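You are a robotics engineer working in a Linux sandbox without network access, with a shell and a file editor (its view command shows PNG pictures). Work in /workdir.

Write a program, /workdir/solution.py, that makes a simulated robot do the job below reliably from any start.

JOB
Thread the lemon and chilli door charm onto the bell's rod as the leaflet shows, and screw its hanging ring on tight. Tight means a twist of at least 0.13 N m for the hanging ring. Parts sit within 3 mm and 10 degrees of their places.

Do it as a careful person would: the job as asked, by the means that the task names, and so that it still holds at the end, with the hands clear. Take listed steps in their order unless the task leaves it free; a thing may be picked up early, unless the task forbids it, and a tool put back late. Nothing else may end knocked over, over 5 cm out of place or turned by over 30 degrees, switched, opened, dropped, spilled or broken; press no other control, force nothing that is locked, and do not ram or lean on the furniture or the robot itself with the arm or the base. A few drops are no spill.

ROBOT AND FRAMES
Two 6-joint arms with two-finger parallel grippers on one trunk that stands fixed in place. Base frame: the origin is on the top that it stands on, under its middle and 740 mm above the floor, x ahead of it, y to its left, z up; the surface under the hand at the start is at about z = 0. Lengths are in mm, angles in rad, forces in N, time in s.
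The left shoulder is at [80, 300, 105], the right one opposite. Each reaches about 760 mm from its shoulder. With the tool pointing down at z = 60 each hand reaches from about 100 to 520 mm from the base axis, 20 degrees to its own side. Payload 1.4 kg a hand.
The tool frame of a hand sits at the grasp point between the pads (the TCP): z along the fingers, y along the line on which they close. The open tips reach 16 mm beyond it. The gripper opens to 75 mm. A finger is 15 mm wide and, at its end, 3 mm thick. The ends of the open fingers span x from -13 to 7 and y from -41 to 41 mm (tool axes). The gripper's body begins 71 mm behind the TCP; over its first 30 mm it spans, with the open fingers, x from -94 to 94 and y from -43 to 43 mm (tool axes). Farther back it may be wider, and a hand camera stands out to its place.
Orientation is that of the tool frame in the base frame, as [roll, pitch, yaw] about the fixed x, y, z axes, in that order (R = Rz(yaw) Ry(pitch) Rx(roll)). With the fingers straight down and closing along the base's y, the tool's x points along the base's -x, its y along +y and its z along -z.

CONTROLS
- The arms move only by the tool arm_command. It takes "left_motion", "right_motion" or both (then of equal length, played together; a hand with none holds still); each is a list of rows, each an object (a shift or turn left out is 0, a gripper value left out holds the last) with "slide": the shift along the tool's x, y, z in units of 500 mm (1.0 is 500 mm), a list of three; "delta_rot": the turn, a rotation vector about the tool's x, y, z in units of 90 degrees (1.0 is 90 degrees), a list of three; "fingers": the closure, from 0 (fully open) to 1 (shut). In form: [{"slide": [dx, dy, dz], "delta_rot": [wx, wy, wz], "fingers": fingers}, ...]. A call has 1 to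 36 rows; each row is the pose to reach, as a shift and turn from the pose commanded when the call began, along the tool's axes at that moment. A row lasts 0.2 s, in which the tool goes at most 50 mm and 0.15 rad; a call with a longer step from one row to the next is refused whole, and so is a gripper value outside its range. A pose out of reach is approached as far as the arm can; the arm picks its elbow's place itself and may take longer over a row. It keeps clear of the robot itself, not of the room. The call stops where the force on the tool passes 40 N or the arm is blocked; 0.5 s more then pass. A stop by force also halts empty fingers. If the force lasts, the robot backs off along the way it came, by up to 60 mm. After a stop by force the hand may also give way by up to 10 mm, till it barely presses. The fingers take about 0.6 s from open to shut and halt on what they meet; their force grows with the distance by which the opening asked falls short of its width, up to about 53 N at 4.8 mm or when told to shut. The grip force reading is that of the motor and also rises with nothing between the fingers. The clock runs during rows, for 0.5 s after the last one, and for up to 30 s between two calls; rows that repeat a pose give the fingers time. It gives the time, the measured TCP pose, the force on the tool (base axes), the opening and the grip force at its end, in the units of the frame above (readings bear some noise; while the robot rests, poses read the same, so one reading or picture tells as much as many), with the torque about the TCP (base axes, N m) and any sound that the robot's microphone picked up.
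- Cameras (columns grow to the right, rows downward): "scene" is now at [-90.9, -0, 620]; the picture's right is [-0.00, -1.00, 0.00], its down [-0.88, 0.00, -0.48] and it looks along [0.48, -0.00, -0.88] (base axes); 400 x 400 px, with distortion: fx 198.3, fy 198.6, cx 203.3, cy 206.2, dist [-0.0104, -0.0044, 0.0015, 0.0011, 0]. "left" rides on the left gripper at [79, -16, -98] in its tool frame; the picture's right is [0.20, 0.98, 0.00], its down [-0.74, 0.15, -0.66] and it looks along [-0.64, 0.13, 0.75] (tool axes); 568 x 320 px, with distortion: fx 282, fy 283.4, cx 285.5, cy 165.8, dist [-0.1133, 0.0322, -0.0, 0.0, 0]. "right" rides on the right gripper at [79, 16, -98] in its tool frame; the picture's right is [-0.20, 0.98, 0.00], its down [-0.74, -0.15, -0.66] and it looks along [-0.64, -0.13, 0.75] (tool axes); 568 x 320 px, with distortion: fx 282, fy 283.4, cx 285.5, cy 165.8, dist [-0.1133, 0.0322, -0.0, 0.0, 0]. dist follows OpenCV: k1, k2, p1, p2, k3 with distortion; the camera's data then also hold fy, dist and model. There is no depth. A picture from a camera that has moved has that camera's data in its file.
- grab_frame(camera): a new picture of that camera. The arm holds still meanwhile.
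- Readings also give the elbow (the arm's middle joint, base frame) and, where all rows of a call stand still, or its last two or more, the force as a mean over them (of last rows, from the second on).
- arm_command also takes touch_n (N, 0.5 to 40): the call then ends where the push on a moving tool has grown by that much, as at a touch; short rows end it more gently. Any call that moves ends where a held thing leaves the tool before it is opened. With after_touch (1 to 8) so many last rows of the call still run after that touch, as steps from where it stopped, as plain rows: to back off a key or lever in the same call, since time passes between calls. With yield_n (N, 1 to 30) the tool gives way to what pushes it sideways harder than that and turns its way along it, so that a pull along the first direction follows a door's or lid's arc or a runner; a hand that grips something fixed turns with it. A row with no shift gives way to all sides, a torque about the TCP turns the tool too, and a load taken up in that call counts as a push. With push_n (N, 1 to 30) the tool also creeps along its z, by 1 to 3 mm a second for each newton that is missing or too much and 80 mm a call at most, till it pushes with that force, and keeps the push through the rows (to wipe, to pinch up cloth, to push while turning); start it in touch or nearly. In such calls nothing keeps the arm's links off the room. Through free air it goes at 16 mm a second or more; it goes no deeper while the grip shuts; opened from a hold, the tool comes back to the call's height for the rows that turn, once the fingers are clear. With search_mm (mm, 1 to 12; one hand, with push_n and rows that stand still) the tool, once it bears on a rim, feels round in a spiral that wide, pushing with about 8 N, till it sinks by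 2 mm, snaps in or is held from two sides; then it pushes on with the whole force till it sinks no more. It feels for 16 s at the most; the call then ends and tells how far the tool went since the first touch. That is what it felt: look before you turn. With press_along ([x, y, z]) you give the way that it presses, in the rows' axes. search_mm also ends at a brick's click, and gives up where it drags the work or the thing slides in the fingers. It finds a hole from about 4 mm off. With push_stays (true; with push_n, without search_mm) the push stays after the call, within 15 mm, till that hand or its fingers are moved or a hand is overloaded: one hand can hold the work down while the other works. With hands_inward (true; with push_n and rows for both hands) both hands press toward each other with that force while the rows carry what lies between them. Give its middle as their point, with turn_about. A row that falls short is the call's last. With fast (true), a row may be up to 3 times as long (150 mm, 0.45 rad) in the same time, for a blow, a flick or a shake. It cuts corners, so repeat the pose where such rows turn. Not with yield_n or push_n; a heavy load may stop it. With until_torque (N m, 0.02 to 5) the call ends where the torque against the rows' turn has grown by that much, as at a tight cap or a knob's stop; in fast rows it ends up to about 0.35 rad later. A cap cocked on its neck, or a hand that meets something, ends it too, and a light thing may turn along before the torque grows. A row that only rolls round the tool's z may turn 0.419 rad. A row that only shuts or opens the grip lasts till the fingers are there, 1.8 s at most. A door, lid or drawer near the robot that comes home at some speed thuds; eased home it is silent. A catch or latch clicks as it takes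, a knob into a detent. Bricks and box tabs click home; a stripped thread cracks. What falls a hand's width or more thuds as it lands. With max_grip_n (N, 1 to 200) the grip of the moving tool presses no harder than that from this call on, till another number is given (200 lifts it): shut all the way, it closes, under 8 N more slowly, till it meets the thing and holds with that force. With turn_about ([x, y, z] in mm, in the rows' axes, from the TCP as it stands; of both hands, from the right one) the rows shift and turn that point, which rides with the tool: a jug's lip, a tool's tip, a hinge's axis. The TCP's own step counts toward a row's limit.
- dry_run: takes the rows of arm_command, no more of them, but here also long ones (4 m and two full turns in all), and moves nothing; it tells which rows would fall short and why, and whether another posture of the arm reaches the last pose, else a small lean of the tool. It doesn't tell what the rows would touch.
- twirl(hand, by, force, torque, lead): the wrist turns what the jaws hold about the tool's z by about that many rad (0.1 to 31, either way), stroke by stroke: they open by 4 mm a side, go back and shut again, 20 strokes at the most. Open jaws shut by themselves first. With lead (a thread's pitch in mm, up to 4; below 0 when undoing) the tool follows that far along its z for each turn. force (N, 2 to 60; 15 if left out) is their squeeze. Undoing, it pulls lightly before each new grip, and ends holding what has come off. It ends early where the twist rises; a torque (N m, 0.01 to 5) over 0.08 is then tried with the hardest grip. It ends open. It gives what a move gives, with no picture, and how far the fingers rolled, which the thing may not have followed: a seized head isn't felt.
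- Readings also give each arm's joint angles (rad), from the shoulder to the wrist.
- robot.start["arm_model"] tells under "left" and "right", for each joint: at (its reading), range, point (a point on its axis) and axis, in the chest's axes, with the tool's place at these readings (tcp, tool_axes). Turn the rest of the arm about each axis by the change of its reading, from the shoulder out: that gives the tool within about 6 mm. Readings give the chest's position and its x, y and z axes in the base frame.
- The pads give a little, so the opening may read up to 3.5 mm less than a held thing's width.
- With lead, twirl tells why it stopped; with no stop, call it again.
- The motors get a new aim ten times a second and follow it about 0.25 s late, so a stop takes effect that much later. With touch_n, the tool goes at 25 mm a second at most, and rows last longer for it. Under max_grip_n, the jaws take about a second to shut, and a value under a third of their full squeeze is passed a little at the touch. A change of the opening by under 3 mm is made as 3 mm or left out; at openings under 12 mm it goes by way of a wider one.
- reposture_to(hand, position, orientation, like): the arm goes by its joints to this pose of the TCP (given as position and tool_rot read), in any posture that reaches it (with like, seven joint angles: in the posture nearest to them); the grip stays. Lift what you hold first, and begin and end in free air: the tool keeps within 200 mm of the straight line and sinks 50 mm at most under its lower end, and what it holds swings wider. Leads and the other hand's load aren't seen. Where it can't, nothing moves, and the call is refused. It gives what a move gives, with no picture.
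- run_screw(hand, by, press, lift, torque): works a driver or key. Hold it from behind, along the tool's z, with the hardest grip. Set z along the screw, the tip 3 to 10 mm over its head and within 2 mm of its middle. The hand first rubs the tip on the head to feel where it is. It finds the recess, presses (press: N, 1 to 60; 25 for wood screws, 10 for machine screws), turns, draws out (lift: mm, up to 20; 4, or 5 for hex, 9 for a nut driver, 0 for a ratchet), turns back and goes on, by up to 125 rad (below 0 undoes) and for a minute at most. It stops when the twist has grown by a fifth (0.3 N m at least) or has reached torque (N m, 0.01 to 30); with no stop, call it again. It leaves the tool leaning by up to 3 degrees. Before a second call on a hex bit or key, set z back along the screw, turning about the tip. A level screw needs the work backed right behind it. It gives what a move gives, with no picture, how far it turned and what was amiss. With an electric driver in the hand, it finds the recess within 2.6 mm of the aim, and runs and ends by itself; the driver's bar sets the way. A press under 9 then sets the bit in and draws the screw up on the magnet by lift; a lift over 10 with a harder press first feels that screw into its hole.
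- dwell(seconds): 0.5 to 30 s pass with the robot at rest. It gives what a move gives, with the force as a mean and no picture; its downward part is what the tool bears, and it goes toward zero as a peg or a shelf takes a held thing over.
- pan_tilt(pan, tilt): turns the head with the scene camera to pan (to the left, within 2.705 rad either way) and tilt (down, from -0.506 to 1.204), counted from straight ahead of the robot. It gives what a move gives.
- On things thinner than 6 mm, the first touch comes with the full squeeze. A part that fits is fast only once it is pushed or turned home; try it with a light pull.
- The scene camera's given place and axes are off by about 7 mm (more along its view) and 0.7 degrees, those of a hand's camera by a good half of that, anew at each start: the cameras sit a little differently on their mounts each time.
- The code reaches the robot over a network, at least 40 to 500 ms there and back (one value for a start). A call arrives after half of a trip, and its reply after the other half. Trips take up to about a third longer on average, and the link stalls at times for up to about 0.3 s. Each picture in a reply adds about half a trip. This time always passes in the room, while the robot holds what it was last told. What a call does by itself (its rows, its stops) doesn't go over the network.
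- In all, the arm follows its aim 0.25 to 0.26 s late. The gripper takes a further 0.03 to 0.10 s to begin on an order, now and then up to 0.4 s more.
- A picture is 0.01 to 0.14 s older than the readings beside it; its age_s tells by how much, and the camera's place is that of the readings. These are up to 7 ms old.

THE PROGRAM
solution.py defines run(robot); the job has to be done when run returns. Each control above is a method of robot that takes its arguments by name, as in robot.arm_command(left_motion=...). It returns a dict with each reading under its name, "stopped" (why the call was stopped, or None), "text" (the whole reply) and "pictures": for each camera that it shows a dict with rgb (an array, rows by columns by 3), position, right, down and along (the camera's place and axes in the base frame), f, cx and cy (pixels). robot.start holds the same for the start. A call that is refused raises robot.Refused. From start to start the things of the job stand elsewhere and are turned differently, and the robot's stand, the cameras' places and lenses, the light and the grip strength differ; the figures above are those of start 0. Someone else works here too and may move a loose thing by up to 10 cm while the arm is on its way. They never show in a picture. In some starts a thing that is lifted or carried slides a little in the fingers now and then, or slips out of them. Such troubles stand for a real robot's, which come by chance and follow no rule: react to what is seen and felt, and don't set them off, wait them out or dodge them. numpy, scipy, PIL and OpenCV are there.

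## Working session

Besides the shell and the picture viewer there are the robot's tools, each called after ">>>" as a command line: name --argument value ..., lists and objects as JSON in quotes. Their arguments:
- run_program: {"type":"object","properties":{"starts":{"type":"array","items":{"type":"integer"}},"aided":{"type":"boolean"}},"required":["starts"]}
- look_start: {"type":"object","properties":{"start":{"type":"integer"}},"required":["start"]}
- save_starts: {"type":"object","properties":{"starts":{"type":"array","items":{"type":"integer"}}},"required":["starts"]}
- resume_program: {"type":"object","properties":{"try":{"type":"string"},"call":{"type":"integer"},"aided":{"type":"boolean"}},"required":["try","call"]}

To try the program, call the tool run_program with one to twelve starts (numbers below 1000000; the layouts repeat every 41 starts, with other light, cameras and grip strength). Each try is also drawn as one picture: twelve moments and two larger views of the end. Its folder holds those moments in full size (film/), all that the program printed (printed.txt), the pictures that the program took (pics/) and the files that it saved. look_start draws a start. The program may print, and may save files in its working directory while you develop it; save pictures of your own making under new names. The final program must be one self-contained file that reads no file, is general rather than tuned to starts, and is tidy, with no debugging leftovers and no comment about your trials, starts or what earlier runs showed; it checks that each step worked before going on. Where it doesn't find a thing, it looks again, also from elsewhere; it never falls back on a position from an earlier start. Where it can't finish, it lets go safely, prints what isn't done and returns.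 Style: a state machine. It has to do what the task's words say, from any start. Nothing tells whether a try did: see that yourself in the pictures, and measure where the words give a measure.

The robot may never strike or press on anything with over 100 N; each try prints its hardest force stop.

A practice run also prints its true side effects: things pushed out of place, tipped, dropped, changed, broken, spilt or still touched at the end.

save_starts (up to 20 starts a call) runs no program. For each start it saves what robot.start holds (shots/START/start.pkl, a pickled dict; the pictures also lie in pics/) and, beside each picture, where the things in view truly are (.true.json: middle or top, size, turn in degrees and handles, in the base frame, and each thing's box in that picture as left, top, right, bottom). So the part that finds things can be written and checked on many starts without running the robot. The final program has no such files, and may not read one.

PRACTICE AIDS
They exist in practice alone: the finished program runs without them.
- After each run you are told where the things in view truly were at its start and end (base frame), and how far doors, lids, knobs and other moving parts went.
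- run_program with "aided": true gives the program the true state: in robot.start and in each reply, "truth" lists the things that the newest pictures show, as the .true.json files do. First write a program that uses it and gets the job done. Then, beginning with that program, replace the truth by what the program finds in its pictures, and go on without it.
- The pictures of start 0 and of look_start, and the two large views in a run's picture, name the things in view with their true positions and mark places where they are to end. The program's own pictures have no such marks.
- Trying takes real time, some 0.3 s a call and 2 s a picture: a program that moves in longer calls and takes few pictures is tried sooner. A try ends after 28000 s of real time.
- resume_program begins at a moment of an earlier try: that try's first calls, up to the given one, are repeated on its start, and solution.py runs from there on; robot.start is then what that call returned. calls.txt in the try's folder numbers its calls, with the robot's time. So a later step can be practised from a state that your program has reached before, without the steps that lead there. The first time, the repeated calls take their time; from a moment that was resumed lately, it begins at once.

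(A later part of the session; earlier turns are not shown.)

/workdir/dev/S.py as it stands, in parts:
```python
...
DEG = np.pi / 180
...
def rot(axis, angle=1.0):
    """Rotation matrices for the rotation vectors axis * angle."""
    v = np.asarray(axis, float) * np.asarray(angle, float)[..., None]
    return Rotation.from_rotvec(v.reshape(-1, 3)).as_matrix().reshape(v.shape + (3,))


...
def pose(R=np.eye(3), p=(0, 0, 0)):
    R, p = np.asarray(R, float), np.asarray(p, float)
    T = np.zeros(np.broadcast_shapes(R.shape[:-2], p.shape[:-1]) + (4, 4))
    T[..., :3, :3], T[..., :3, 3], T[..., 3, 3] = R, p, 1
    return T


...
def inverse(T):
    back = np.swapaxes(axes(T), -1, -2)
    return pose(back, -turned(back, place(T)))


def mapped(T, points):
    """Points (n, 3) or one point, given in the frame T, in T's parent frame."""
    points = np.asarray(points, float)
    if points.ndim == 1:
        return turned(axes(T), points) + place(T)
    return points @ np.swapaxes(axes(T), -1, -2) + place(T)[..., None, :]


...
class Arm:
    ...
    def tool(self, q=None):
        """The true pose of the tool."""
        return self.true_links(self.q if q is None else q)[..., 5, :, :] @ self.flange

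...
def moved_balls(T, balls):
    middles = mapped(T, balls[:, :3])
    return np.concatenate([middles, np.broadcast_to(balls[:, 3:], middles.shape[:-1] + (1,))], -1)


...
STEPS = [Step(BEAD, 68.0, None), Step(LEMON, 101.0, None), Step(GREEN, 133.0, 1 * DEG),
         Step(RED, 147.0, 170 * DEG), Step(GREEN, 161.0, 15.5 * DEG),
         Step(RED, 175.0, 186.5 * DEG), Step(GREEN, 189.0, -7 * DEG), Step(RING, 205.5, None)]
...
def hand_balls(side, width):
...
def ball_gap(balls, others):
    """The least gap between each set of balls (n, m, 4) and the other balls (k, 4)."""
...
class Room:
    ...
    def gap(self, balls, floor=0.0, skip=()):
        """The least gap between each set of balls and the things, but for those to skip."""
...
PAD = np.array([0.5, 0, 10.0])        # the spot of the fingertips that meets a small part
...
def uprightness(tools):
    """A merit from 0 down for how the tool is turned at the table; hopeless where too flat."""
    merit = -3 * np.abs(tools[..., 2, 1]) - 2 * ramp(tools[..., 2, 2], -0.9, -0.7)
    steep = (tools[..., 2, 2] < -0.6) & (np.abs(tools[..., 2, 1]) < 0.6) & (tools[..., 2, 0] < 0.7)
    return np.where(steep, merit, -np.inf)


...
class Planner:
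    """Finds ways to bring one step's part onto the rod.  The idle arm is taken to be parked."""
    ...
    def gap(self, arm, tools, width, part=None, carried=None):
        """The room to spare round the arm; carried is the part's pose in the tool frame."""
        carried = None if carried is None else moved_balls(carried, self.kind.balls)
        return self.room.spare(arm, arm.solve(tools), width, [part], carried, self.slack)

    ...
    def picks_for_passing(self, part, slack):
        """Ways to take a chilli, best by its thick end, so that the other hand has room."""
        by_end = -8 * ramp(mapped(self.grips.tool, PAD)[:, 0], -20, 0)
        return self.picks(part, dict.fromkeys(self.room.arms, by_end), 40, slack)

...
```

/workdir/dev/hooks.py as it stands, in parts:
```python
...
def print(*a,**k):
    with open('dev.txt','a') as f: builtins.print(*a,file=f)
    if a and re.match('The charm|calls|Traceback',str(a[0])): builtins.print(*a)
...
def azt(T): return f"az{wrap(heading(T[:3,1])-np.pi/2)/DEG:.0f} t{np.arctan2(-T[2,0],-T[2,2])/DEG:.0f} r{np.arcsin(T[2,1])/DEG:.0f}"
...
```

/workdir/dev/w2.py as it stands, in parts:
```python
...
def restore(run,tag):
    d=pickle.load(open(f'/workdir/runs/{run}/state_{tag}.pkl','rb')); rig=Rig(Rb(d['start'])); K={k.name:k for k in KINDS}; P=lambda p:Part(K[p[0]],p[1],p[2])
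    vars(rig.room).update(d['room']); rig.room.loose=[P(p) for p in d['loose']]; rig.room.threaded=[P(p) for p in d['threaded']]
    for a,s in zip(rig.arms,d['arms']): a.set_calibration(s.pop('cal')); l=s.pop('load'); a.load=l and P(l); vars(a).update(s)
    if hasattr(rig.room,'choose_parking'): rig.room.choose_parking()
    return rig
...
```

```bash
cd /workdir/dev && cat > t27.py <<'E'
from w2 import *
rig=restore('042_start324',312); room=rig.room
part=[p for p in room.loose if p.kind is RED][0]; pl=Planner(room,STEPS[5]); grips=pl.grips
for roll,yaw in((180,0),(180,180),(90,0),(45,0)):
    part.pose=pose(rot(Z,(yaw+30)*DEG)@rot(X,roll*DEG),[300,380,8])
    r=pl.picks_for_passing(part,0)[0][1]; a=r.arm; g=inverse(r.way[-1])@r.frame
    hands = moved_balls(g @ grips.tool, hand_balls(-1, 16.3)); gap=ball_gap(hands, hand_balls(1, 16.3)); u=uprightness(grips.tool)>-.5
    print(roll,yaw,[(int(mapped(T,PAD)[0]),azt(T),int(v)) for T,v in zip(grips.tool[u],gap[u]) if mapped(T,PAD)[0]>5])
E
python t27.py
```

```text
180 0 [(11, 'az0 t-20 r0', 1), (11, 'az0 t-10 r0', 1), (11, 'az0 t-0 r0', 1), (11, 'az0 t10 r0', 1), (11, 'az0 t20 r0', 1), (11, 'az0 t30 r0', 1), (21, 'az0 t-20 r0', 7), (21, 'az0 t-10 r0', 6), (21, 'az0 t-0 r0', 6), (21, 'az0 t10 r0', 6), (21, 'az0 t20 r0', 6), (21, 'az0 t30 r0', 7), (11, 'az-180 t-20 r0', -3), (11, 'az-180 t-10 r0', 0), (11, 'az-180 t-0 r0', 1), (11, 'az-180 t10 r0', 1), (11, 'az-180 t20 r0', 1), (11, 'az-180 t30 r0', 2), (21, 'az-180 t-20 r0', 0), (21, 'az-180 t-10 r0', 5), (21, 'az-180 t-0 r0', 6), (21, 'az-180 t10 r0', 6), (21, 'az-180 t20 r0', 7), (21, 'az-180 t30 r0', 8)]
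180 180 [(11, 'az0 t-20 r0', 16), (11, 'az0 t-10 r0', 17), (11, 'az0 t-0 r0', 17), (11, 'az0 t10 r0', 16), (11, 'az0 t20 r0', 14), (11, 'az0 t30 r0', 11), (21, 'az0 t-20 r0', 26), (21, 'az0 t-10 r0', 27), (21, 'az0 t-0 r0', 27), (21, 'az0 t10 r0', 26), (21, 'az0 t20 r0', 23), (21, 'az0 t30 r0', 20), (11, 'az-180 t-20 r0', -1), (11, 'az-180 t-10 r0', 1), (11, 'az-180 t-0 r0', 4), (11, 'az-180 t10 r0', 8), (11, 'az-180 t20 r0', 11), (11, 'az-180 t30 r0', 14), (21, 'az-180 t-20 r0', 1), (21, 'az-180 t-10 r0', 6), (21, 'az-180 t-0 r0', 11), (21, 'az-180 t10 r0', 16), (21, 'az-180 t20 r0', 20), (21, 'az-180 t30 r0', 23)]
90 0 [(11, 'az0 t-20 r0', 1), (11, 'az0 t-10 r0', 0), (11, 'az0 t-0 r0', 0), (11, 'az0 t10 r0', -1), (11, 'az0 t20 r0', -2), (11, 'az0 t30 r0', -5), (21, 'az0 t-20 r0', 7), (21, 'az0 t-10 r0', 5), (21, 'az0 t-0 r0', 4), (21, 'az0 t10 r0', 2), (21, 'az0 t20 r0', 0), (21, 'az0 t30 r0', -2), (11, 'az-180 t-20 r0', -4), (11, 'az-180 t-10 r0', -4), (11, 'az-180 t-0 r0', -3), (11, 'az-180 t10 r0', -5), (11, 'az-180 t20 r0', -2), (11, 'az-180 t30 r0', -3), (21, 'az-180 t-20 r0', -6), (21, 'az-180 t-10 r0', -3), (21, 'az-180 t-0 r0', -3), (21, 'az-180 t10 r0', -1), (21, 'az-180 t20 r0', -1), (21, 'az-180 t30 r0', 1)]
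45 0 [(11, 'az0 t-20 r0', -23), (11, 'az0 t-10 r0', -27), (11, 'az0 t-0 r0', -23), (11, 'az0 t10 r0', -20), (11, 'az0 t20 r0', -18), (11, 'az0 t30 r0', -16), (21, 'az0 t-20 r0', -21), (21, 'az0 t-10 r0', -23), (21, 'az0 t-0 r0', -27), (21, 'az0 t10 r0', -22), (21, 'az0 t20 r0', -22), (21, 'az0 t30 r0', -19), (11, 'az-180 t-20 r0', -15), (11, 'az-180 t-10 r0', -16), (11, 'az-180 t-0 r0', -21), (11, 'az-180 t10 r0', -16), (11, 'az-180 t20 r0', -20), (11, 'az-180 t30 r0', -19), (21, 'az-180 t-20 r0', -18), (21, 'az-180 t-10 r0', -23), (21, 'az-180 t-0 r0', -18), (21, 'az-180 t10 r0', -21), (21, 'az-180 t20 r0', -19), (21, 'az-180 t30 r0', -23)]
```

```bash
cd /workdir && ls && ls src dev && wc -l src/* && cat src/80_plan.py
```

```text
build.py
dev
mk.sh
pics
runs
shots
solution.py
src
src_bak6
src_bak7
src_bak8
src_bak9
start0
dev:
S.py
__pycache__
allq.pkl
cal.py
cal2.py
cal3.pkl
cal3.py
cal_start10.pkl
cal_start4.pkl
ch.pkl
chv.pkl
close10.pkl
col.py
d.py
e1.py
e2.py
e3.py
e4.py
ed.py
hooks.py
j.py
jr.py
k1.py
kin.py
leaf.py
leafref.png
leafres.pkl
lg.py
lib.py
m0.png
m12.png
m6.png
mont.py
probe.pkl
realfail.pkl
realfail2.pkl
ring10.pkl
rings.pkl
sight.pkl
sm.py
t1.py
t10.out
t10.py
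t10a.txt
t10b.txt
t11.py
t12.py
t13.py
t14.py
t15.py
t16.py
t2.py
t20.py
t21.py
t22.npy
t22.png
t22.py
t23.py
t24.py
t25.py
t26.py
t27.py
t3.py
t4.py
t5.py
t6.py
t7.py
t8.py
t9.py
tab.py
toolviews.pkl
tr.py
u1.py
u10.py
u11.py
u12.py
u13.py
u14.py
u2.py
u3.py
u4.py
u5.py
u6.py
u7.py
u8.py
u9.py
v.png
v2.png
v3.png
views.py
w1.png
w1.py
w10.py
w2.py
w3.py
w4.py
w5.py
w6.py
w7.py
w8.py
w9.py
why.py
x.py
x_ring.py

src:
00_head.py
10_geom.py
20_arm.py
30_shapes.py
40_vision.py
50_room.py
60_rig.py
70_survey.py
75_parts.py
80_plan.py
85_hands.py
88_ring.py
90_job.py
    30 src/00_head.py
   119 src/10_geom.py
   135 src/20_arm.py
   295 src/30_shapes.py
   223 src/40_vision.py
   255 src/50_room.py
   159 src/60_rig.py
   206 src/70_survey.py
   304 src/75_parts.py
   306 src/80_plan.py
   290 src/85_hands.py
   138 src/88_ring.py
   311 src/90_job.py
  2771 total
# ------------------------------------------------------------------------------ planning grasps

# Ways to hold a part: the tool's pose in the part's frame, the part's width there, and a cost.
Grips = namedtuple("Grips", "tool width cost")
# A free way to a part: the tool's poses from above down to it, the opening, and how cramped it is.
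Reach = namedtuple("Reach", "arm frame way width opening cost", defaults=[0.0])
# A free way down the rod: the part's pose over its top, and how far it can be lowered from there.
Descent = namedtuple("Descent", "merit top depth")

PAD = np.array([0.5, 0, 10.0])        # the spot of the fingertips that meets a small part
HOVER = 62.0                          # how high over a part the hand starts down to it
TIP_GAP = 8.0                         # how high over the rod's tip a part is lined up
MOST_FALL = 58.0                      # how far a part may slide down the rod by itself
LEEWAY = 0.035                        # how far plans keep from the joints' limits
MAKESHIFT = 3.0                       # a grip of this cost serves only to move a part on the table
LET_GO = 12.0                         # how much wider than a threaded part the fingers open


def grips_for(kind):
    deep = np.array([-2.0, 0, 4]) if kind is LEMON else PAD

    def across(point, spin, tilts, width, cost=0.0, lean=0.0, pad=deep):
        tilt = np.arange(*tilts, 5 if cost < MAKESHIFT else 10) * DEG
        R = rot(Z, spin * DEG) @ rot(X, lean * DEG) @ tool_axes(0, tilt)
        rows.extend((T, width, cost) for T in pose(R, point - turned(R, pad)))

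    rows = []
    if kind is RING:
        for lean in (0, -20, 20, -40, 40):
            across(EYE_MIDDLE, 90, (35, 150), 29.8, abs(lean) / 25, lean)
        for off in (-24, -12, 12, 24):
            across(EYE_MIDDLE, 90 + off, (35, 115), 5.6 + 24.2 * np.cos(off * DEG), abs(off) / 12)
        for off, lean in itertools.product(range(-72, 73, 12), range(-24, 25, 12)):
            across(-1 * Z, 90 + off, (40, 171), 14.9, MAKESHIFT + abs(lean) / 12, lean)
        for side, off in itertools.product((-90, 90), (0, -15, 15)):
            across(EYE_MIDDLE - 6.5 * rot(Y, off * DEG)[:, 2], 90, (10, 171), 42.4,
                   MAKESHIFT + 0.5 + abs(off) / 15, side + off)
    elif kind is LEMON:
        across(0 * Z, 90, (-80, 101), 45.0)
        for lean, width in [(20, 46.0), (45, 48.5), (70, 50.0), (90, 50.0)]:
            across(0 * Z, 90, (30, 151), width, MAKESHIFT + np.sin(2 * lean * DEG), lean)
        for lean in range(-30, 31, 10):
            across(0 * Z, 90, (-80, 101), 45 + abs(lean) / 20, MAKESHIFT + 1.5, lean, PAD)
    elif kind is BEAD:
        across(0 * Z, 90, (-80, 101), 23.0)
        across(0 * Z, 90, (90, 91), 16.0, MAKESHIFT, 90)
    else:
        for spin in (0, 180):
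            across(0.35 * Y, spin, (-25, 50), 16.6)
            for spot, leans in zip(POD[2:7], [range(0, 360, 12), (-12, 0, 12)] * 3):
                for lean in leans:
                    across(spot[:3], spin, (-20, 45), 2 * spot[3], MAKESHIFT + abs(spot[0]) / 30,
                           lean)
    return Grips(*map(np.array, zip(*rows)))


def ease(arm, q, least=LEEWAY):
    """A merit from 0 down for keeping off the joints' limits; hopeless where too near."""
    leeway = arm.leeway(q)
    stretch = ramp(norm(place(arm.reading(q)) - arm.point[1]), 420, 650)
    return np.where(leeway > least, -2 * ramp(leeway, 0.25, LEEWAY) ** 2 - stretch, -np.inf)


def uprightness(tools):
    """A merit from 0 down for how the tool is turned at the table; hopeless where too flat."""
    merit = -3 * np.abs(tools[..., 2, 1]) - 2 * ramp(tools[..., 2, 2], -0.9, -0.7)
    steep = (tools[..., 2, 2] < -0.6) & (np.abs(tools[..., 2, 1]) < 0.6) & (tools[..., 2, 0] < 0.7)
    return np.where(steep, merit, -np.inf)


def best_first(merit, most):
    """The indices of the most promising entries of an array, the best first."""
    order = np.argsort(-merit, axis=None)[:most]
    return [np.unravel_index(k, merit.shape) for k in order if np.isfinite(merit.flat[k])]


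def plan_nudge(room, part, turn):
    """An arm, and the way on which its shut fingers push a threaded chilli round by one end."""
    def spun(angles):
        return about(place(room.rod), rot(Z, np.sign(turn) * angles))

    end, aside, tilt, roll = grid(range(3), *(np.arange(*span) * DEG for span in
                                              [(-75, 76, 15), (50, 111, 10), (-90, 91, 45)]))
    points = mapped(part.pose, np.array([POD[8], POD[7], STEM[1]])[end, :3])
    R = tool_axes(heading(place(room.rod) - points) + aside, tilt) @ rot(Z, roll)
    tools = pose(R, points - turned(R, 12 * Z))
    angles = np.r_[np.linspace(-12 * DEG, abs(turn), 6), abs(turn) - 10 * DEG]
    best = -np.inf, None, None
    for arm in room.arms:
        merit = ease(arm, arm.solve(spun(angles - 8 * DEG)[:, None] @ tools)).min(axis=0)
        for (k,) in best_first(merit, 200):
            behind = spun(np.arange(-45, 1) * DEG) @ tools[k]
            touch = np.argmax(ball_gap(moved_balls(behind, hand_balls(arm.side, 0)),
                                       part.balls()) < 0)
            arc = spun(angles) @ behind[touch]
            way = np.array([arc[0] @ pose(p=-45 * Z), *arc, arc[-1] @ pose(p=-45 * Z)])
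            q = arm.solve(way)
            spare = room.spare(arm, q, 0, [part]).min()
            value = min(spare, 5) + ease(arm, q).min()
            if touch > 0 and spare > 0 and value > best[0]:
                best = value, arm, way
    if best[1] is None:
        raise Setback(f"the {part.kind.name} can't be reached on the rod")
    return best[1:]


class Planner:
    """Finds ways to bring one step's part onto the rod.  The idle arm is taken to be parked."""

    def __init__(self, room, step):
        self.room, self.step, self.kind = room, step, step.kind
        self.grips = grips_for(step.kind)
        self.rests = step.kind.rests[[0, 2] if step.kind.round else [0]]    # for laying it down
        self.slack = 0.0              # how far the margins are narrowed, for want of room
        self.onward = {arm: np.array([self.descent(arm, tool, width).merit if cost < MAKESHIFT
                                      else -np.inf for tool, width, cost in zip(*self.grips)])
                       for arm in room.arms}

    def gap(self, arm, tools, width, part=None, carried=None):
        """The room to spare round the arm; carried is the part's pose in the tool frame."""
        carried = None if carried is None else moved_balls(carried, self.kind.balls)
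        return self.room.spare(arm, arm.solve(tools), width, [part], carried, self.slack)

    def tip_in_sight(self, arm, tools):
        """A merit from 0 down for how well the hand's camera sees the rod's tip past the parts."""
        gap = sight_gap(place(tools @ arm.lens), mapped(self.room.rod, (ROD_TOP - 4) * Z),
                        np.vstack([part.balls() for part in self.room.threaded]))
        return np.where(gap > 0.5, -2 * ramp(gap, 4, 0.5), -np.inf)

    def descent(self, arm, grip, width, leeway=LEEWAY):
        """The best way down the rod with a grip."""
        step = self.step
        spins = np.arange(24) * 15 * DEG if step.yaw is None else np.array([step.yaw])
        top = ROD_TOP + TIP_GAP + self.kind.half
        full = top - step.seat
        depths = np.linspace(0, full, int(full / 12) + 2)
        tops = self.room.on_rod(top, spins)
        tools = shifted((tops @ grip)[:, None], -depths[:, None] * Z)
        q = arm.solve(tools)
        along = np.minimum.accumulate(ease(arm, q, leeway), axis=1) - 1.2 * np.abs(q[:, :1, 5])
        if self.kind is RING:
            along += self.tip_in_sight(arm, tools[:, :1])
        needed = np.argmax(full - depths <= (0 if self.kind is RING else MOST_FALL))
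        best = Descent(-np.inf, None, 0.0)
        for (k,) in best_first(along[:, needed], 3):
            free = np.isfinite(along[k]) & (self.gap(arm, tools[k], width + LET_GO) > 0)
            last = np.argmin(np.r_[free, False]) - 1
            merit = along[k, last] - (full - depths[last]) / 30
            if last >= needed and merit > best.merit:
                best = Descent(merit, tops[k], depths[last])
        return best

    def regrip(self, part):
        """A way to take a part that is stuck on the rod and bring it to its seat; else None."""
        yaws = self.room.yaw_of(part.pose) + np.arange(24 if self.kind.round else 1) * 15 * DEG
        heights = [ROD_TOP + TIP_GAP + self.kind.half, part.pose[2, 3], self.step.seat]
        frames = np.array([self.room.on_rod(heights, yaw) for yaw in yaws])
        tools = frames[:, None] @ self.grips.tool[:, None]
        merit = np.array([ease(arm, arm.solve(tools)).min(axis=-1) - self.grips.cost
                          for arm in self.room.arms])
        for a, f, g in best_first(merit, 60):
            arm, way, width = self.room.arms[a], tools[f, g], self.grips.width[g]
            if self.gap(arm, straight_line(way[0], way[2], 12, 1), width + LET_GO, part).min() > 0:
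                return Reach(arm, frames[f, 1], way, width, width + LET_GO)
        return None

    def way_down(self, arm, part, frame, tool, width):
        """A free way to the part as it would lie at frame; None if there is none."""
        own = moved_balls(frame, self.kind.balls)
        goals = shifted(tool, np.arange(5)[:, None] * unit(Z - tool[2, 1] * tool[:3, 1]))
        free = self.gap(arm, goals, width + 5, part) > 0
        if free.any():
            free &= self.gap(arm, goals, width, part) > 0
            fingers = moved_balls(goals, hand_balls(arm.side, width + 3))
            free &= ball_gap(fingers, own) > -0.3 - 1.5 * self.slack
        if not free.any():
            return None
        options = [(lift / 4 + (16 - spare) / 8, lift, spare) for spare in (16, 10, 6) for lift
                   in np.flatnonzero(free & (self.gap(arm, goals, width + spare + 3, part) > 0))]
        cost, lift, spare = min(options + [(4.0, np.argmax(free), 5)])
        goal, opening = goals[lift], min(width + spare, FULL_OPENING)
        near, carried = shifted(goal, 16 * Z), inverse(goal) @ frame
        snug = min(0, self.room.gap(own[None] + [0, 0, 8, 0], skip=[part])[0] - 3)
        outward = unit((place(goal) - arm.point[0]) * [1, 1, 0])
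        for turn, way in itertools.product(np.array([0, 15, 30]) * DEG, range(3)):
            R = axes(goal) @ rot(Y, turn)
            way_up = [-R[:, 2] / max(-R[2, 2], 0.7), Z, Z + 0.6 * outward][way]
            above = pose(R, place(near) + (HOVER - 16) * way_up)
            path = np.concatenate([straight_line(goal, near, 8.1, 1),
                                   straight_line(near, above, 15, 0.15)])
            if (arm.leeway(arm.solve(path)).min() > 0.03
                    and self.gap(arm, path, opening + 3 * (spare > 5), part).min() > 0
                    and self.gap(arm, path[1:], width, part, carried).min() > snug):
                return Reach(arm, frame, [above, near, goal], width, opening, cost)
        return None

    def low_merit(self, arm, tools):
        """A merit for tool poses at the table, as far as the arm alone decides."""
        merit = uprightness(tools)
        steep = np.isfinite(merit)
        merit[steep] += ease(arm, arm.solve(tools[steep]))
        return merit

    def picks(self, part, bonus, most, slack=0.0):
        """Free ways to a part with their merits, the best first."""
        T = part.pose
        if self.kind.round:
            T = pose(rot(Z, heading(T[:3, 2]) + np.pi / 2) @ rot(X, angle_between(Z, T[:3, 2])),
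                     place(T))
        frames = T @ look_alikes(self.kind, 24)
        tools = frames[:, None] @ self.grips.tool
        merit = np.array([self.low_merit(arm, tools) + bonus[arm] - self.grips.cost
                          for arm in self.room.arms])
        found, self.slack = [], slack
        for a, f, g in best_first(merit, int(1500 * (1 + slack))):
            arm, width = self.room.arms[a], self.grips.width[g]
            reach = self.way_down(arm, part, frames[f], tools[f, g], width)
            if reach:
                found.append((merit[a, f, g] - reach.cost, reach))
                if len(found) == most:
                    break
        self.slack = 0.0
        return sorted(found, key=lambda pick: -pick[0])

    def pick_for_rod(self, part):
        """The best way to take a part so that it can go straight onto the rod, with its merit."""
        return (self.picks(part, self.onward, 8) + [(-np.inf, None)])[0]

    def rest_places(self, part):
        """Poses on the open table from which a part may go on to the rod: frames and merits."""
        spots = self.room.open_spots(part, 62 if self.kind in CHILLIES else 48)
        turns = pose(rot(Z, np.arange(24) * 15 * DEG))[:, None] @ self.rests
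        poses = shifted(turns.reshape(-1, 4, 4)[None], spots[:, None]).reshape(-1, 4, 4)
        frames = poses[:, None] @ look_alikes(self.kind, 2)
        ways = [(arm, g, onward[g]) for arm, onward in self.onward.items()
                for g in np.flatnonzero(np.isfinite(onward) & (self.grips.cost == 0))]
        merit = np.array([self.low_merit(arm, frames @ self.grips.tool[g]) + onward
                          for arm, g, onward in ways]).reshape(len(ways), *frames.shape[:2])
        checked = {}

        def leads_on(k):
            if k not in checked:
                checked[k] = any(self.way_down(ways[w][0], part, frames[k, f],
                                               frames[k, f] @ self.grips.tool[ways[w][1]],
                                               self.grips.width[ways[w][1]])
                                 for w, f in best_first(merit[:, k], 1))
            return checked[k]

        return frames, merit.max(axis=(0, 2), initial=-np.inf), leads_on

    def set_down(self, arm, part, grip, width, places):
        """The best way to lay the held part down in one of the places, with its merit."""
        frames, onward, leads_on = places
        merit, hopeful = np.full(frames.shape[:2], -np.inf), np.isfinite(onward)
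        way = norm(place(frames[hopeful]) - place(part.pose))
        merit[hopeful] = (self.low_merit(arm, frames[hopeful] @ grip) + onward[hopeful, None]
                          - way / 800)
        for k in best_first(merit, 40):
            reach = leads_on(k[0]) and self.way_down(arm, part, frames[k], frames[k] @ grip, width)
            if reach:
                return merit[k] - reach.cost, reach
        return -np.inf, None

    def picks_for_table(self, part, slack):
        """Ways to take a part so that it can be laid down better, the best first."""
        places, options = self.rest_places(part), []
        rests = (self.rests[:, None] @ look_alikes(self.kind, 2)).reshape(-1, 1, 4, 4)
        at_rest = uprightness(rests @ self.grips.tool).max(axis=0, initial=-8)
        for merit, reach in self.picks(part, dict.fromkeys(self.room.arms, at_rest), 40, slack):
            grip = inverse(reach.frame) @ reach.way[-1]
            merit += max(self.set_down(reach.arm, part, grip, reach.width, places)[0], -25)
            options.append((merit, reach))
        return sorted(options, key=lambda option: -option[0])

    def picks_for_passing(self, part, slack):
        """Ways to take a chilli, best by its thick end, so that the other hand has room."""
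        by_end = -8 * ramp(mapped(self.grips.tool, PAD)[:, 0], -20, 0)
        return self.picks(part, dict.fromkeys(self.room.arms, by_end), 40, slack)

    def passing(self, giver, rng, count=3000):
        """How the other hand takes a held chilli right side up.

        Returns the giver's way, from where it holds the chilli out, and the taker's reach.
        """
        room, grips, taker = self.room, self.grips, self.room.other(giver)
        hands = moved_balls(giver.grasp @ grips.tool, hand_balls(taker.side, giver.width))
        useful = np.flatnonzero((uprightness(grips.tool) > -0.5)
                                & (ball_gap(hands, hand_balls(giver.side, giver.width)) > 14))
        spots = rng.uniform([100, -150, 100], [420, 150, 330], (count, 3))
        aside, tilt, roll = rng.uniform([-1, 0.6, -2], [1, 2, 2], (count, 3)).T
        offers = pose(tool_axes(heading(spots - giver.point[0]) + aside, tilt) @ rot(Z, roll), spots)
        back = pose(p=np.outer([0, -30, -60], Z))
        given = offers[:, None] @ back
        taken = ((offers @ giver.grasp)[:, None] @ grips.tool[useful])[:, :, None] @ back
        q_given, q_taken = giver.solve(given), taker.solve(taken)
        merit = ease(giver, q_given).min(axis=-1) - spots[:, 2] / 100
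        for k, g in best_first(merit[:, None] + ease(taker, q_taken).min(axis=-1), 600):
            width = grips.width[useful[g]]
            apart = ball_gap(arm_balls(taker, q_taken[k, g], width, as_read=True),
                             arm_balls(giver, q_given[k], giver.width, as_read=True)[0])
            if (apart.min() > ARM_MARGIN + 6
                    and room.clearance(giver, q_given[k], taker.parked).min() > TRAVEL_MARGIN
                    and room.clearance(taker, q_taken[k, g], giver.parked).min() > TRAVEL_MARGIN):
                return given[k], Reach(taker, offers[k] @ giver.grasp, taken[k, g, ::-1], width,
                                       width + 24)
        raise Setback(f"the {self.kind.name} can't be passed to the other hand")
```

```bash
cd /workdir && cat src/90_job.py
```

```text
# ------------------------------------------------------------------------------ the job

class State(enum.Enum):
    SURVEY = enum.auto()              # find the big things from the head
    CALIBRATE = enum.auto()           # find the arms' errors by looking at the block
    FIND = enum.auto()                # find and measure the next part, and plan its way
    PICK = enum.auto()
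    CHECK_GRASP = enum.auto()         # see how it sits in the fingers
    PASS_OVER = enum.auto()           # give a chilli that lay rolled over to the other hand
    LAY_DOWN = enum.auto()            # put it where it can be taken better
    LINE_UP = enum.auto()
    THREAD = enum.auto()
    CHECK = enum.auto()               # see how it sits on the rod
    PUSH_DOWN = enum.auto()           # free a part that is stuck above its seat
    STRAIGHTEN = enum.auto()          # turn the threaded chillies as the leaflet shows them
    RUN_DOWN = enum.auto()            # screw the ring down till it is seated
    TIGHTEN = enum.auto()
    SQUARE_UP = enum.auto()           # turn the charm on till it faces as it did
    RECOVER = enum.auto()
    GIVE_UP = enum.auto()
    CLEAR = enum.auto()               # take the hands away
    DONE = enum.auto()


class Job:
    """The state machine.  Each state is a method that returns the next state."""

    HEAD_POSES = [(0, 1.07), (0.25, 1.0), (-0.25, 1.0), (0, 0.85)]
    MOST_SETBACKS, MOST_STRAIGHTENINGS, MOST_STROKES = 24, 20, 30
    MOST_ASKEW = 5 * DEG
    SLACKS = 0, 0.35, 0.7, 1, 1.3, 2, 2.6, 3.2, 3.8

    def __init__(self, robot):
        self.rig = Rig(robot)
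        self.room, self.scout = self.rig.room, Scout(self.rig)
        self.hands = Hands(self.rig, self.scout)
        self.count = 0                # steps whose part has been seen in its place
        self.setbacks = 0             # failures and detours since the last progress
        self.straightenings = 0
        self.failed = None            # the state that met the last setback
        self.last_seen = None         # where the present part was laid down or lost
        self.planner = self.part = self.reach = self.descent = self.screwing = None
        self.purpose = None           # the state for which the present grip is meant
        self.facing = None            # the top chilli's yaw before the ring was turned
        self.tight = False
        self.remarks = []

    def run(self):
        state = State.SURVEY
        while state is not State.DONE:
            try:
                state = getattr(self, state.name.lower())()
            except Setback as setback:
                print(f"{state.name}: {setback}")
                self.setbacks += setback.weight
                if state is not State.RECOVER:
                    self.failed = state
                state = State.RECOVER
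            if self.setbacks > self.MOST_SETBACKS:
                self.setbacks, state = 0, State.GIVE_UP

    @property
    def step(self):
        return STEPS[self.count]

    def survey(self):
        rig, room = self.rig, self.room
        if self.setbacks:
            rig.turn_head(*self.HEAD_POSES[self.setbacks % len(self.HEAD_POSES)])
        find_furniture(rig.look_from_head(), room, rig.rng)
        room.choose_parking()
        for arm in room.arms:
            rig.park(arm)
        find_furniture(rig.look_from_head(), room, rig.rng)
        if (room.board is None or room.tray is None) and self.setbacks < 3:
            raise Setback("the board or the tray is not in sight")
        return State.CALIBRATE

    def calibrate(self):
        rig, room, sightings = self.rig, self.room, []
        for arm in room.arms:
            rig.park(room.other(arm))
            sightings += filter(None, [sight_fingers(rig, arm)])
            visited, wanted = [], len(sightings) + 6
            while len(sightings) < wanted:
                q = block_viewpoint(rig, arm, visited)
                if q is None or len(visited) == 10:
                    raise Setback(f"the {arm.name} hand's camera does not find the block")
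                visited.append(q)
                rig.travel(arm, q)
                sightings += filter(None, [sight_block(rig, arm)])
                if len(sightings) > wanted - 6:
                    misfits = calibrate(room, sightings)
        if np.median(misfits) > 8:
            raise Setback("the sightings of the block do not agree")
        views = [s.view for s in sightings if s.q is not None]
        for s in sightings:
            if s.q is not None:
                s.view.pose, s.view.spread = s.arm.tool(s.q) @ s.arm.lens, View.SPREAD
        refine_furniture(views, room, rig.rng)
        self.setbacks = room.caution = 0
        return State.FIND

    def find(self):
        room, kind = self.room, self.step.kind
        if self.planner is None or self.planner.step is not self.step:
            self.planner = Planner(room, self.step)
        planner = self.planner
        home = room.tray if kind in CHILLIES else room.board
        near = place(room.block if home is None else home)
        parts = self.scout.search(kind, near if self.last_seen is None else self.last_seen)
        parts.sort(key=lambda part: -planner.pick_for_rod(part)[0])
        for part in parts:
            self.part = self.scout.inspect(part)
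            self.reach = planner.pick_for_rod(self.part)[1]
            if self.reach and self.reach.cost < 3:
                self.purpose = State.LINE_UP
                return State.PICK
            self.purpose, picks = ((State.PASS_OVER, planner.picks_for_passing) if self.part.roll()
                                   else (State.LAY_DOWN, planner.picks_for_table))
            for slack in self.SLACKS:
                for _, self.reach in picks(self.part, slack):
                    if self.rig.permits(self.reach):
                        return State.PICK
        raise Setback(f"no {kind.name} can be taken as it lies")

    def pick(self):
        self.hands.pick(self.part, self.reach)
        return State.CHECK_GRASP

    def check_grasp(self):
        """A part that doesn't show well is taken anew; failing that, both cameras try for it."""
        shows = self.hands.measure_grasp(self.reach.arm)
        if self.purpose is State.LINE_UP and not shows and self.setbacks < 12:
            return State.LAY_DOWN
        return self.purpose

    def pass_over(self):
        way, reach = self.planner.passing(self.reach.arm, self.rig.rng)
        try:
            self.hands.pass_over(way, reach)
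        finally:
            if reach.arm.load:
                self.reach, self.purpose = reach, State.LAY_DOWN
        return State.CHECK_GRASP

    def lay_down(self):
        arm, part, planner = self.reach.arm, self.part, self.planner
        _, reach = planner.set_down(arm, part, inverse(arm.grasp), self.reach.width,
                                    planner.rest_places(part))
        if reach:
            self.hands.lay_down(reach)
        else:
            self.hands.put_away(arm)
        self.last_seen = place(part.pose)
        self.setbacks += 1
        return State.FIND

    def line_up(self):
        arm = self.reach.arm
        self.descent = self.planner.descent(arm, inverse(arm.grasp), self.reach.width, 0.01)
        if self.descent.top is None:
            return State.LAY_DOWN
        self.hands.line_up(arm, self.descent)
        return State.THREAD

    def thread(self):
        self.hands.thread(self.reach.arm, self.descent)
        if self.screwing:
            self.screwing.run = 0.0
        return State.CHECK

    def check(self):
        room, step = self.room, self.step
        seen = self.scout.inspect_rod(step, self.reach.arm)
        if seen is None:
            room.threaded.pop()
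            room.seen[:], self.last_seen = False, place(room.rod)
            raise Setback(f"the {step.kind.name} is not on the rod")
        self.part = room.threaded[-1] = seen
        if seen.pose[2, 3] > step.seat + 5 + self.setbacks / 6:
            return State.PUSH_DOWN
        self.count, self.last_seen = self.count + 1, None
        if step.kind is RING:
            return State.STRAIGHTEN
        self.setbacks = room.caution = 0
        askew = abs(self.turn_wanted(step, seen)) > self.MOST_ASKEW
        return State.STRAIGHTEN if askew else State.FIND

    def turn_wanted(self, step, part):
        return 0.0 if step.yaw is None else wrap(step.yaw - self.room.yaw_of(part.pose))

    def push_down(self):
        reach = self.planner.regrip(self.part)
        if reach is None:
            raise Setback(f"the {self.part.kind.name} can't be reached on the rod")
        self.hands.push_down(reach)
        self.setbacks += 1
        return State.CHECK

    def straighten(self):
        """Nudge the lowest chilli that is askew; those above it may ride along."""
        onward = State.FIND if self.count < len(STEPS) else State.RUN_DOWN
        self.straightenings += 1
        if self.straightenings > self.MOST_STRAIGHTENINGS:
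            self.remarks.append("the chillies may not all be turned as the leaflet shows")
            return onward
        for step, part in self.scout.inspect_chillies(self.reach.arm):
            turn = np.clip(self.turn_wanted(step, part), -35 * DEG, 35 * DEG)
            if abs(turn) > self.MOST_ASKEW:
                self.hands.nudge(*plan_nudge(self.room, part, turn))
                part.pose = part.pose @ pose(rot(Z, turn))
                return State.STRAIGHTEN
        return onward

    def run_down(self):
        screwing = self.screwing = self.screwing or Screwing(self.rig)
        screwing.sight()
        if self.facing is None:
            self.facing = self.room.yaw_of(screwing.chilli.pose)
        for _ in range(self.MOST_STROKES):
            twist, turn = screwing.stroke(-np.pi)
            if turn > -12 * DEG:
                screwing.idle_twist.append(twist)
            elif screwing.run > 4 * np.pi or screwing.gap_below() < 1.5:
                return State.TIGHTEN
            else:
                for _ in range(4):
                    screwing.stroke(np.pi)
                raise Setback("the ring bound before it was down")
        raise Setback("the ring does not run down its thread")

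    def tighten(self):
        screwing = self.screwing
        for push in (15, 18, 20):
            for _ in range(3):
                if not screwing.lies_for_tightening():
                    screwing.stroke(-np.pi, 0.5)
            twist, turn = screwing.stroke(-np.pi, push)
            twist -= np.median(screwing.idle_twist or [0.12])
            if turn < -15 * DEG and twist > 1.3 * TIGHT_NM:
                self.tight = True
                return State.SQUARE_UP
        raise Setback(f"the ring took a twist of only {twist:.2f} N m")

    def square_up(self):
        screwing = self.screwing
        if not screwing.arm.way_out:
            screwing.sight()
        for strokes in range(10):
            turn = wrap(self.facing + RING_DRAG - self.room.yaw_of(screwing.chilli.pose))
            if abs(turn) < (2 + strokes / 4) * DEG:
                return State.CLEAR
            screwing.stroke(turn - 2 * np.pi * (turn > 20 * DEG), 0.5)
        raise Setback("the charm does not turn to face as it did")

    def recover(self):
        """Get the hands out of close quarters, and go on from what is in them and on the rod."""
        rig, room = self.rig, self.room
        if self.failed in (State.SURVEY, State.CALIBRATE):
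            return State.SURVEY
        for arm in room.arms:
            if arm.load and arm.width < (7 if self.failed is State.THREAD else 2):
                self.note_loss(arm)
            rig.withdraw(arm)
        for arm in room.arms:
            if arm.load and arm.width > arm.held_width - 4 and self.setbacks % 3:
                return State.CHECK_GRASP
            if arm.load:
                self.hands.put_away(arm)
                self.last_seen = place(self.part.pose)
        if self.tight:
            return State.SQUARE_UP
        self.count = min(self.count, len(STEPS) - 1)
        return State.CHECK if len(room.threaded) > self.count else State.FIND

    def note_loss(self, arm):
        """A part that slipped out lies anywhere below, or on the rod if it was lost over it."""
        self.last_seen = place(arm.tool() @ arm.grasp) * [1, 1, 0]
        self.room.seen[:] = False
        if norm(self.last_seen - place(self.room.rod)) < 12:
            self.rig.set_opening(arm, arm.held_width + LET_GO + 1)
            self.hands.hand_over_to_rod(arm)
        arm.load = None

    def give_up(self):
        for arm in 3 * self.room.arms:
            if arm.load:
                with contextlib.suppress(Setback):
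                    self.hands.put_away(arm)
        self.remarks += [f"step {number}, the {step.kind.name}, is not on the rod"
                         for number, step in enumerate(STEPS, 1)
                         if number > len(self.room.threaded)]
        self.remarks.append("the charm is turned askew" if self.tight else "the ring is not tight")
        return State.CLEAR

    def clear(self):
        for arm in self.room.arms if self.room.block is not None else []:
            try:
                self.rig.park(arm)
            except Setback as setback:
                self.remarks.append(f"a hand may not be clear: {setback}")
        for remark in self.remarks:
            print("Not done:", remark)
        if not self.remarks:
            print("The charm is threaded and its ring is tight.")
        return State.DONE


def run(robot):
    Job(robot).run()
```

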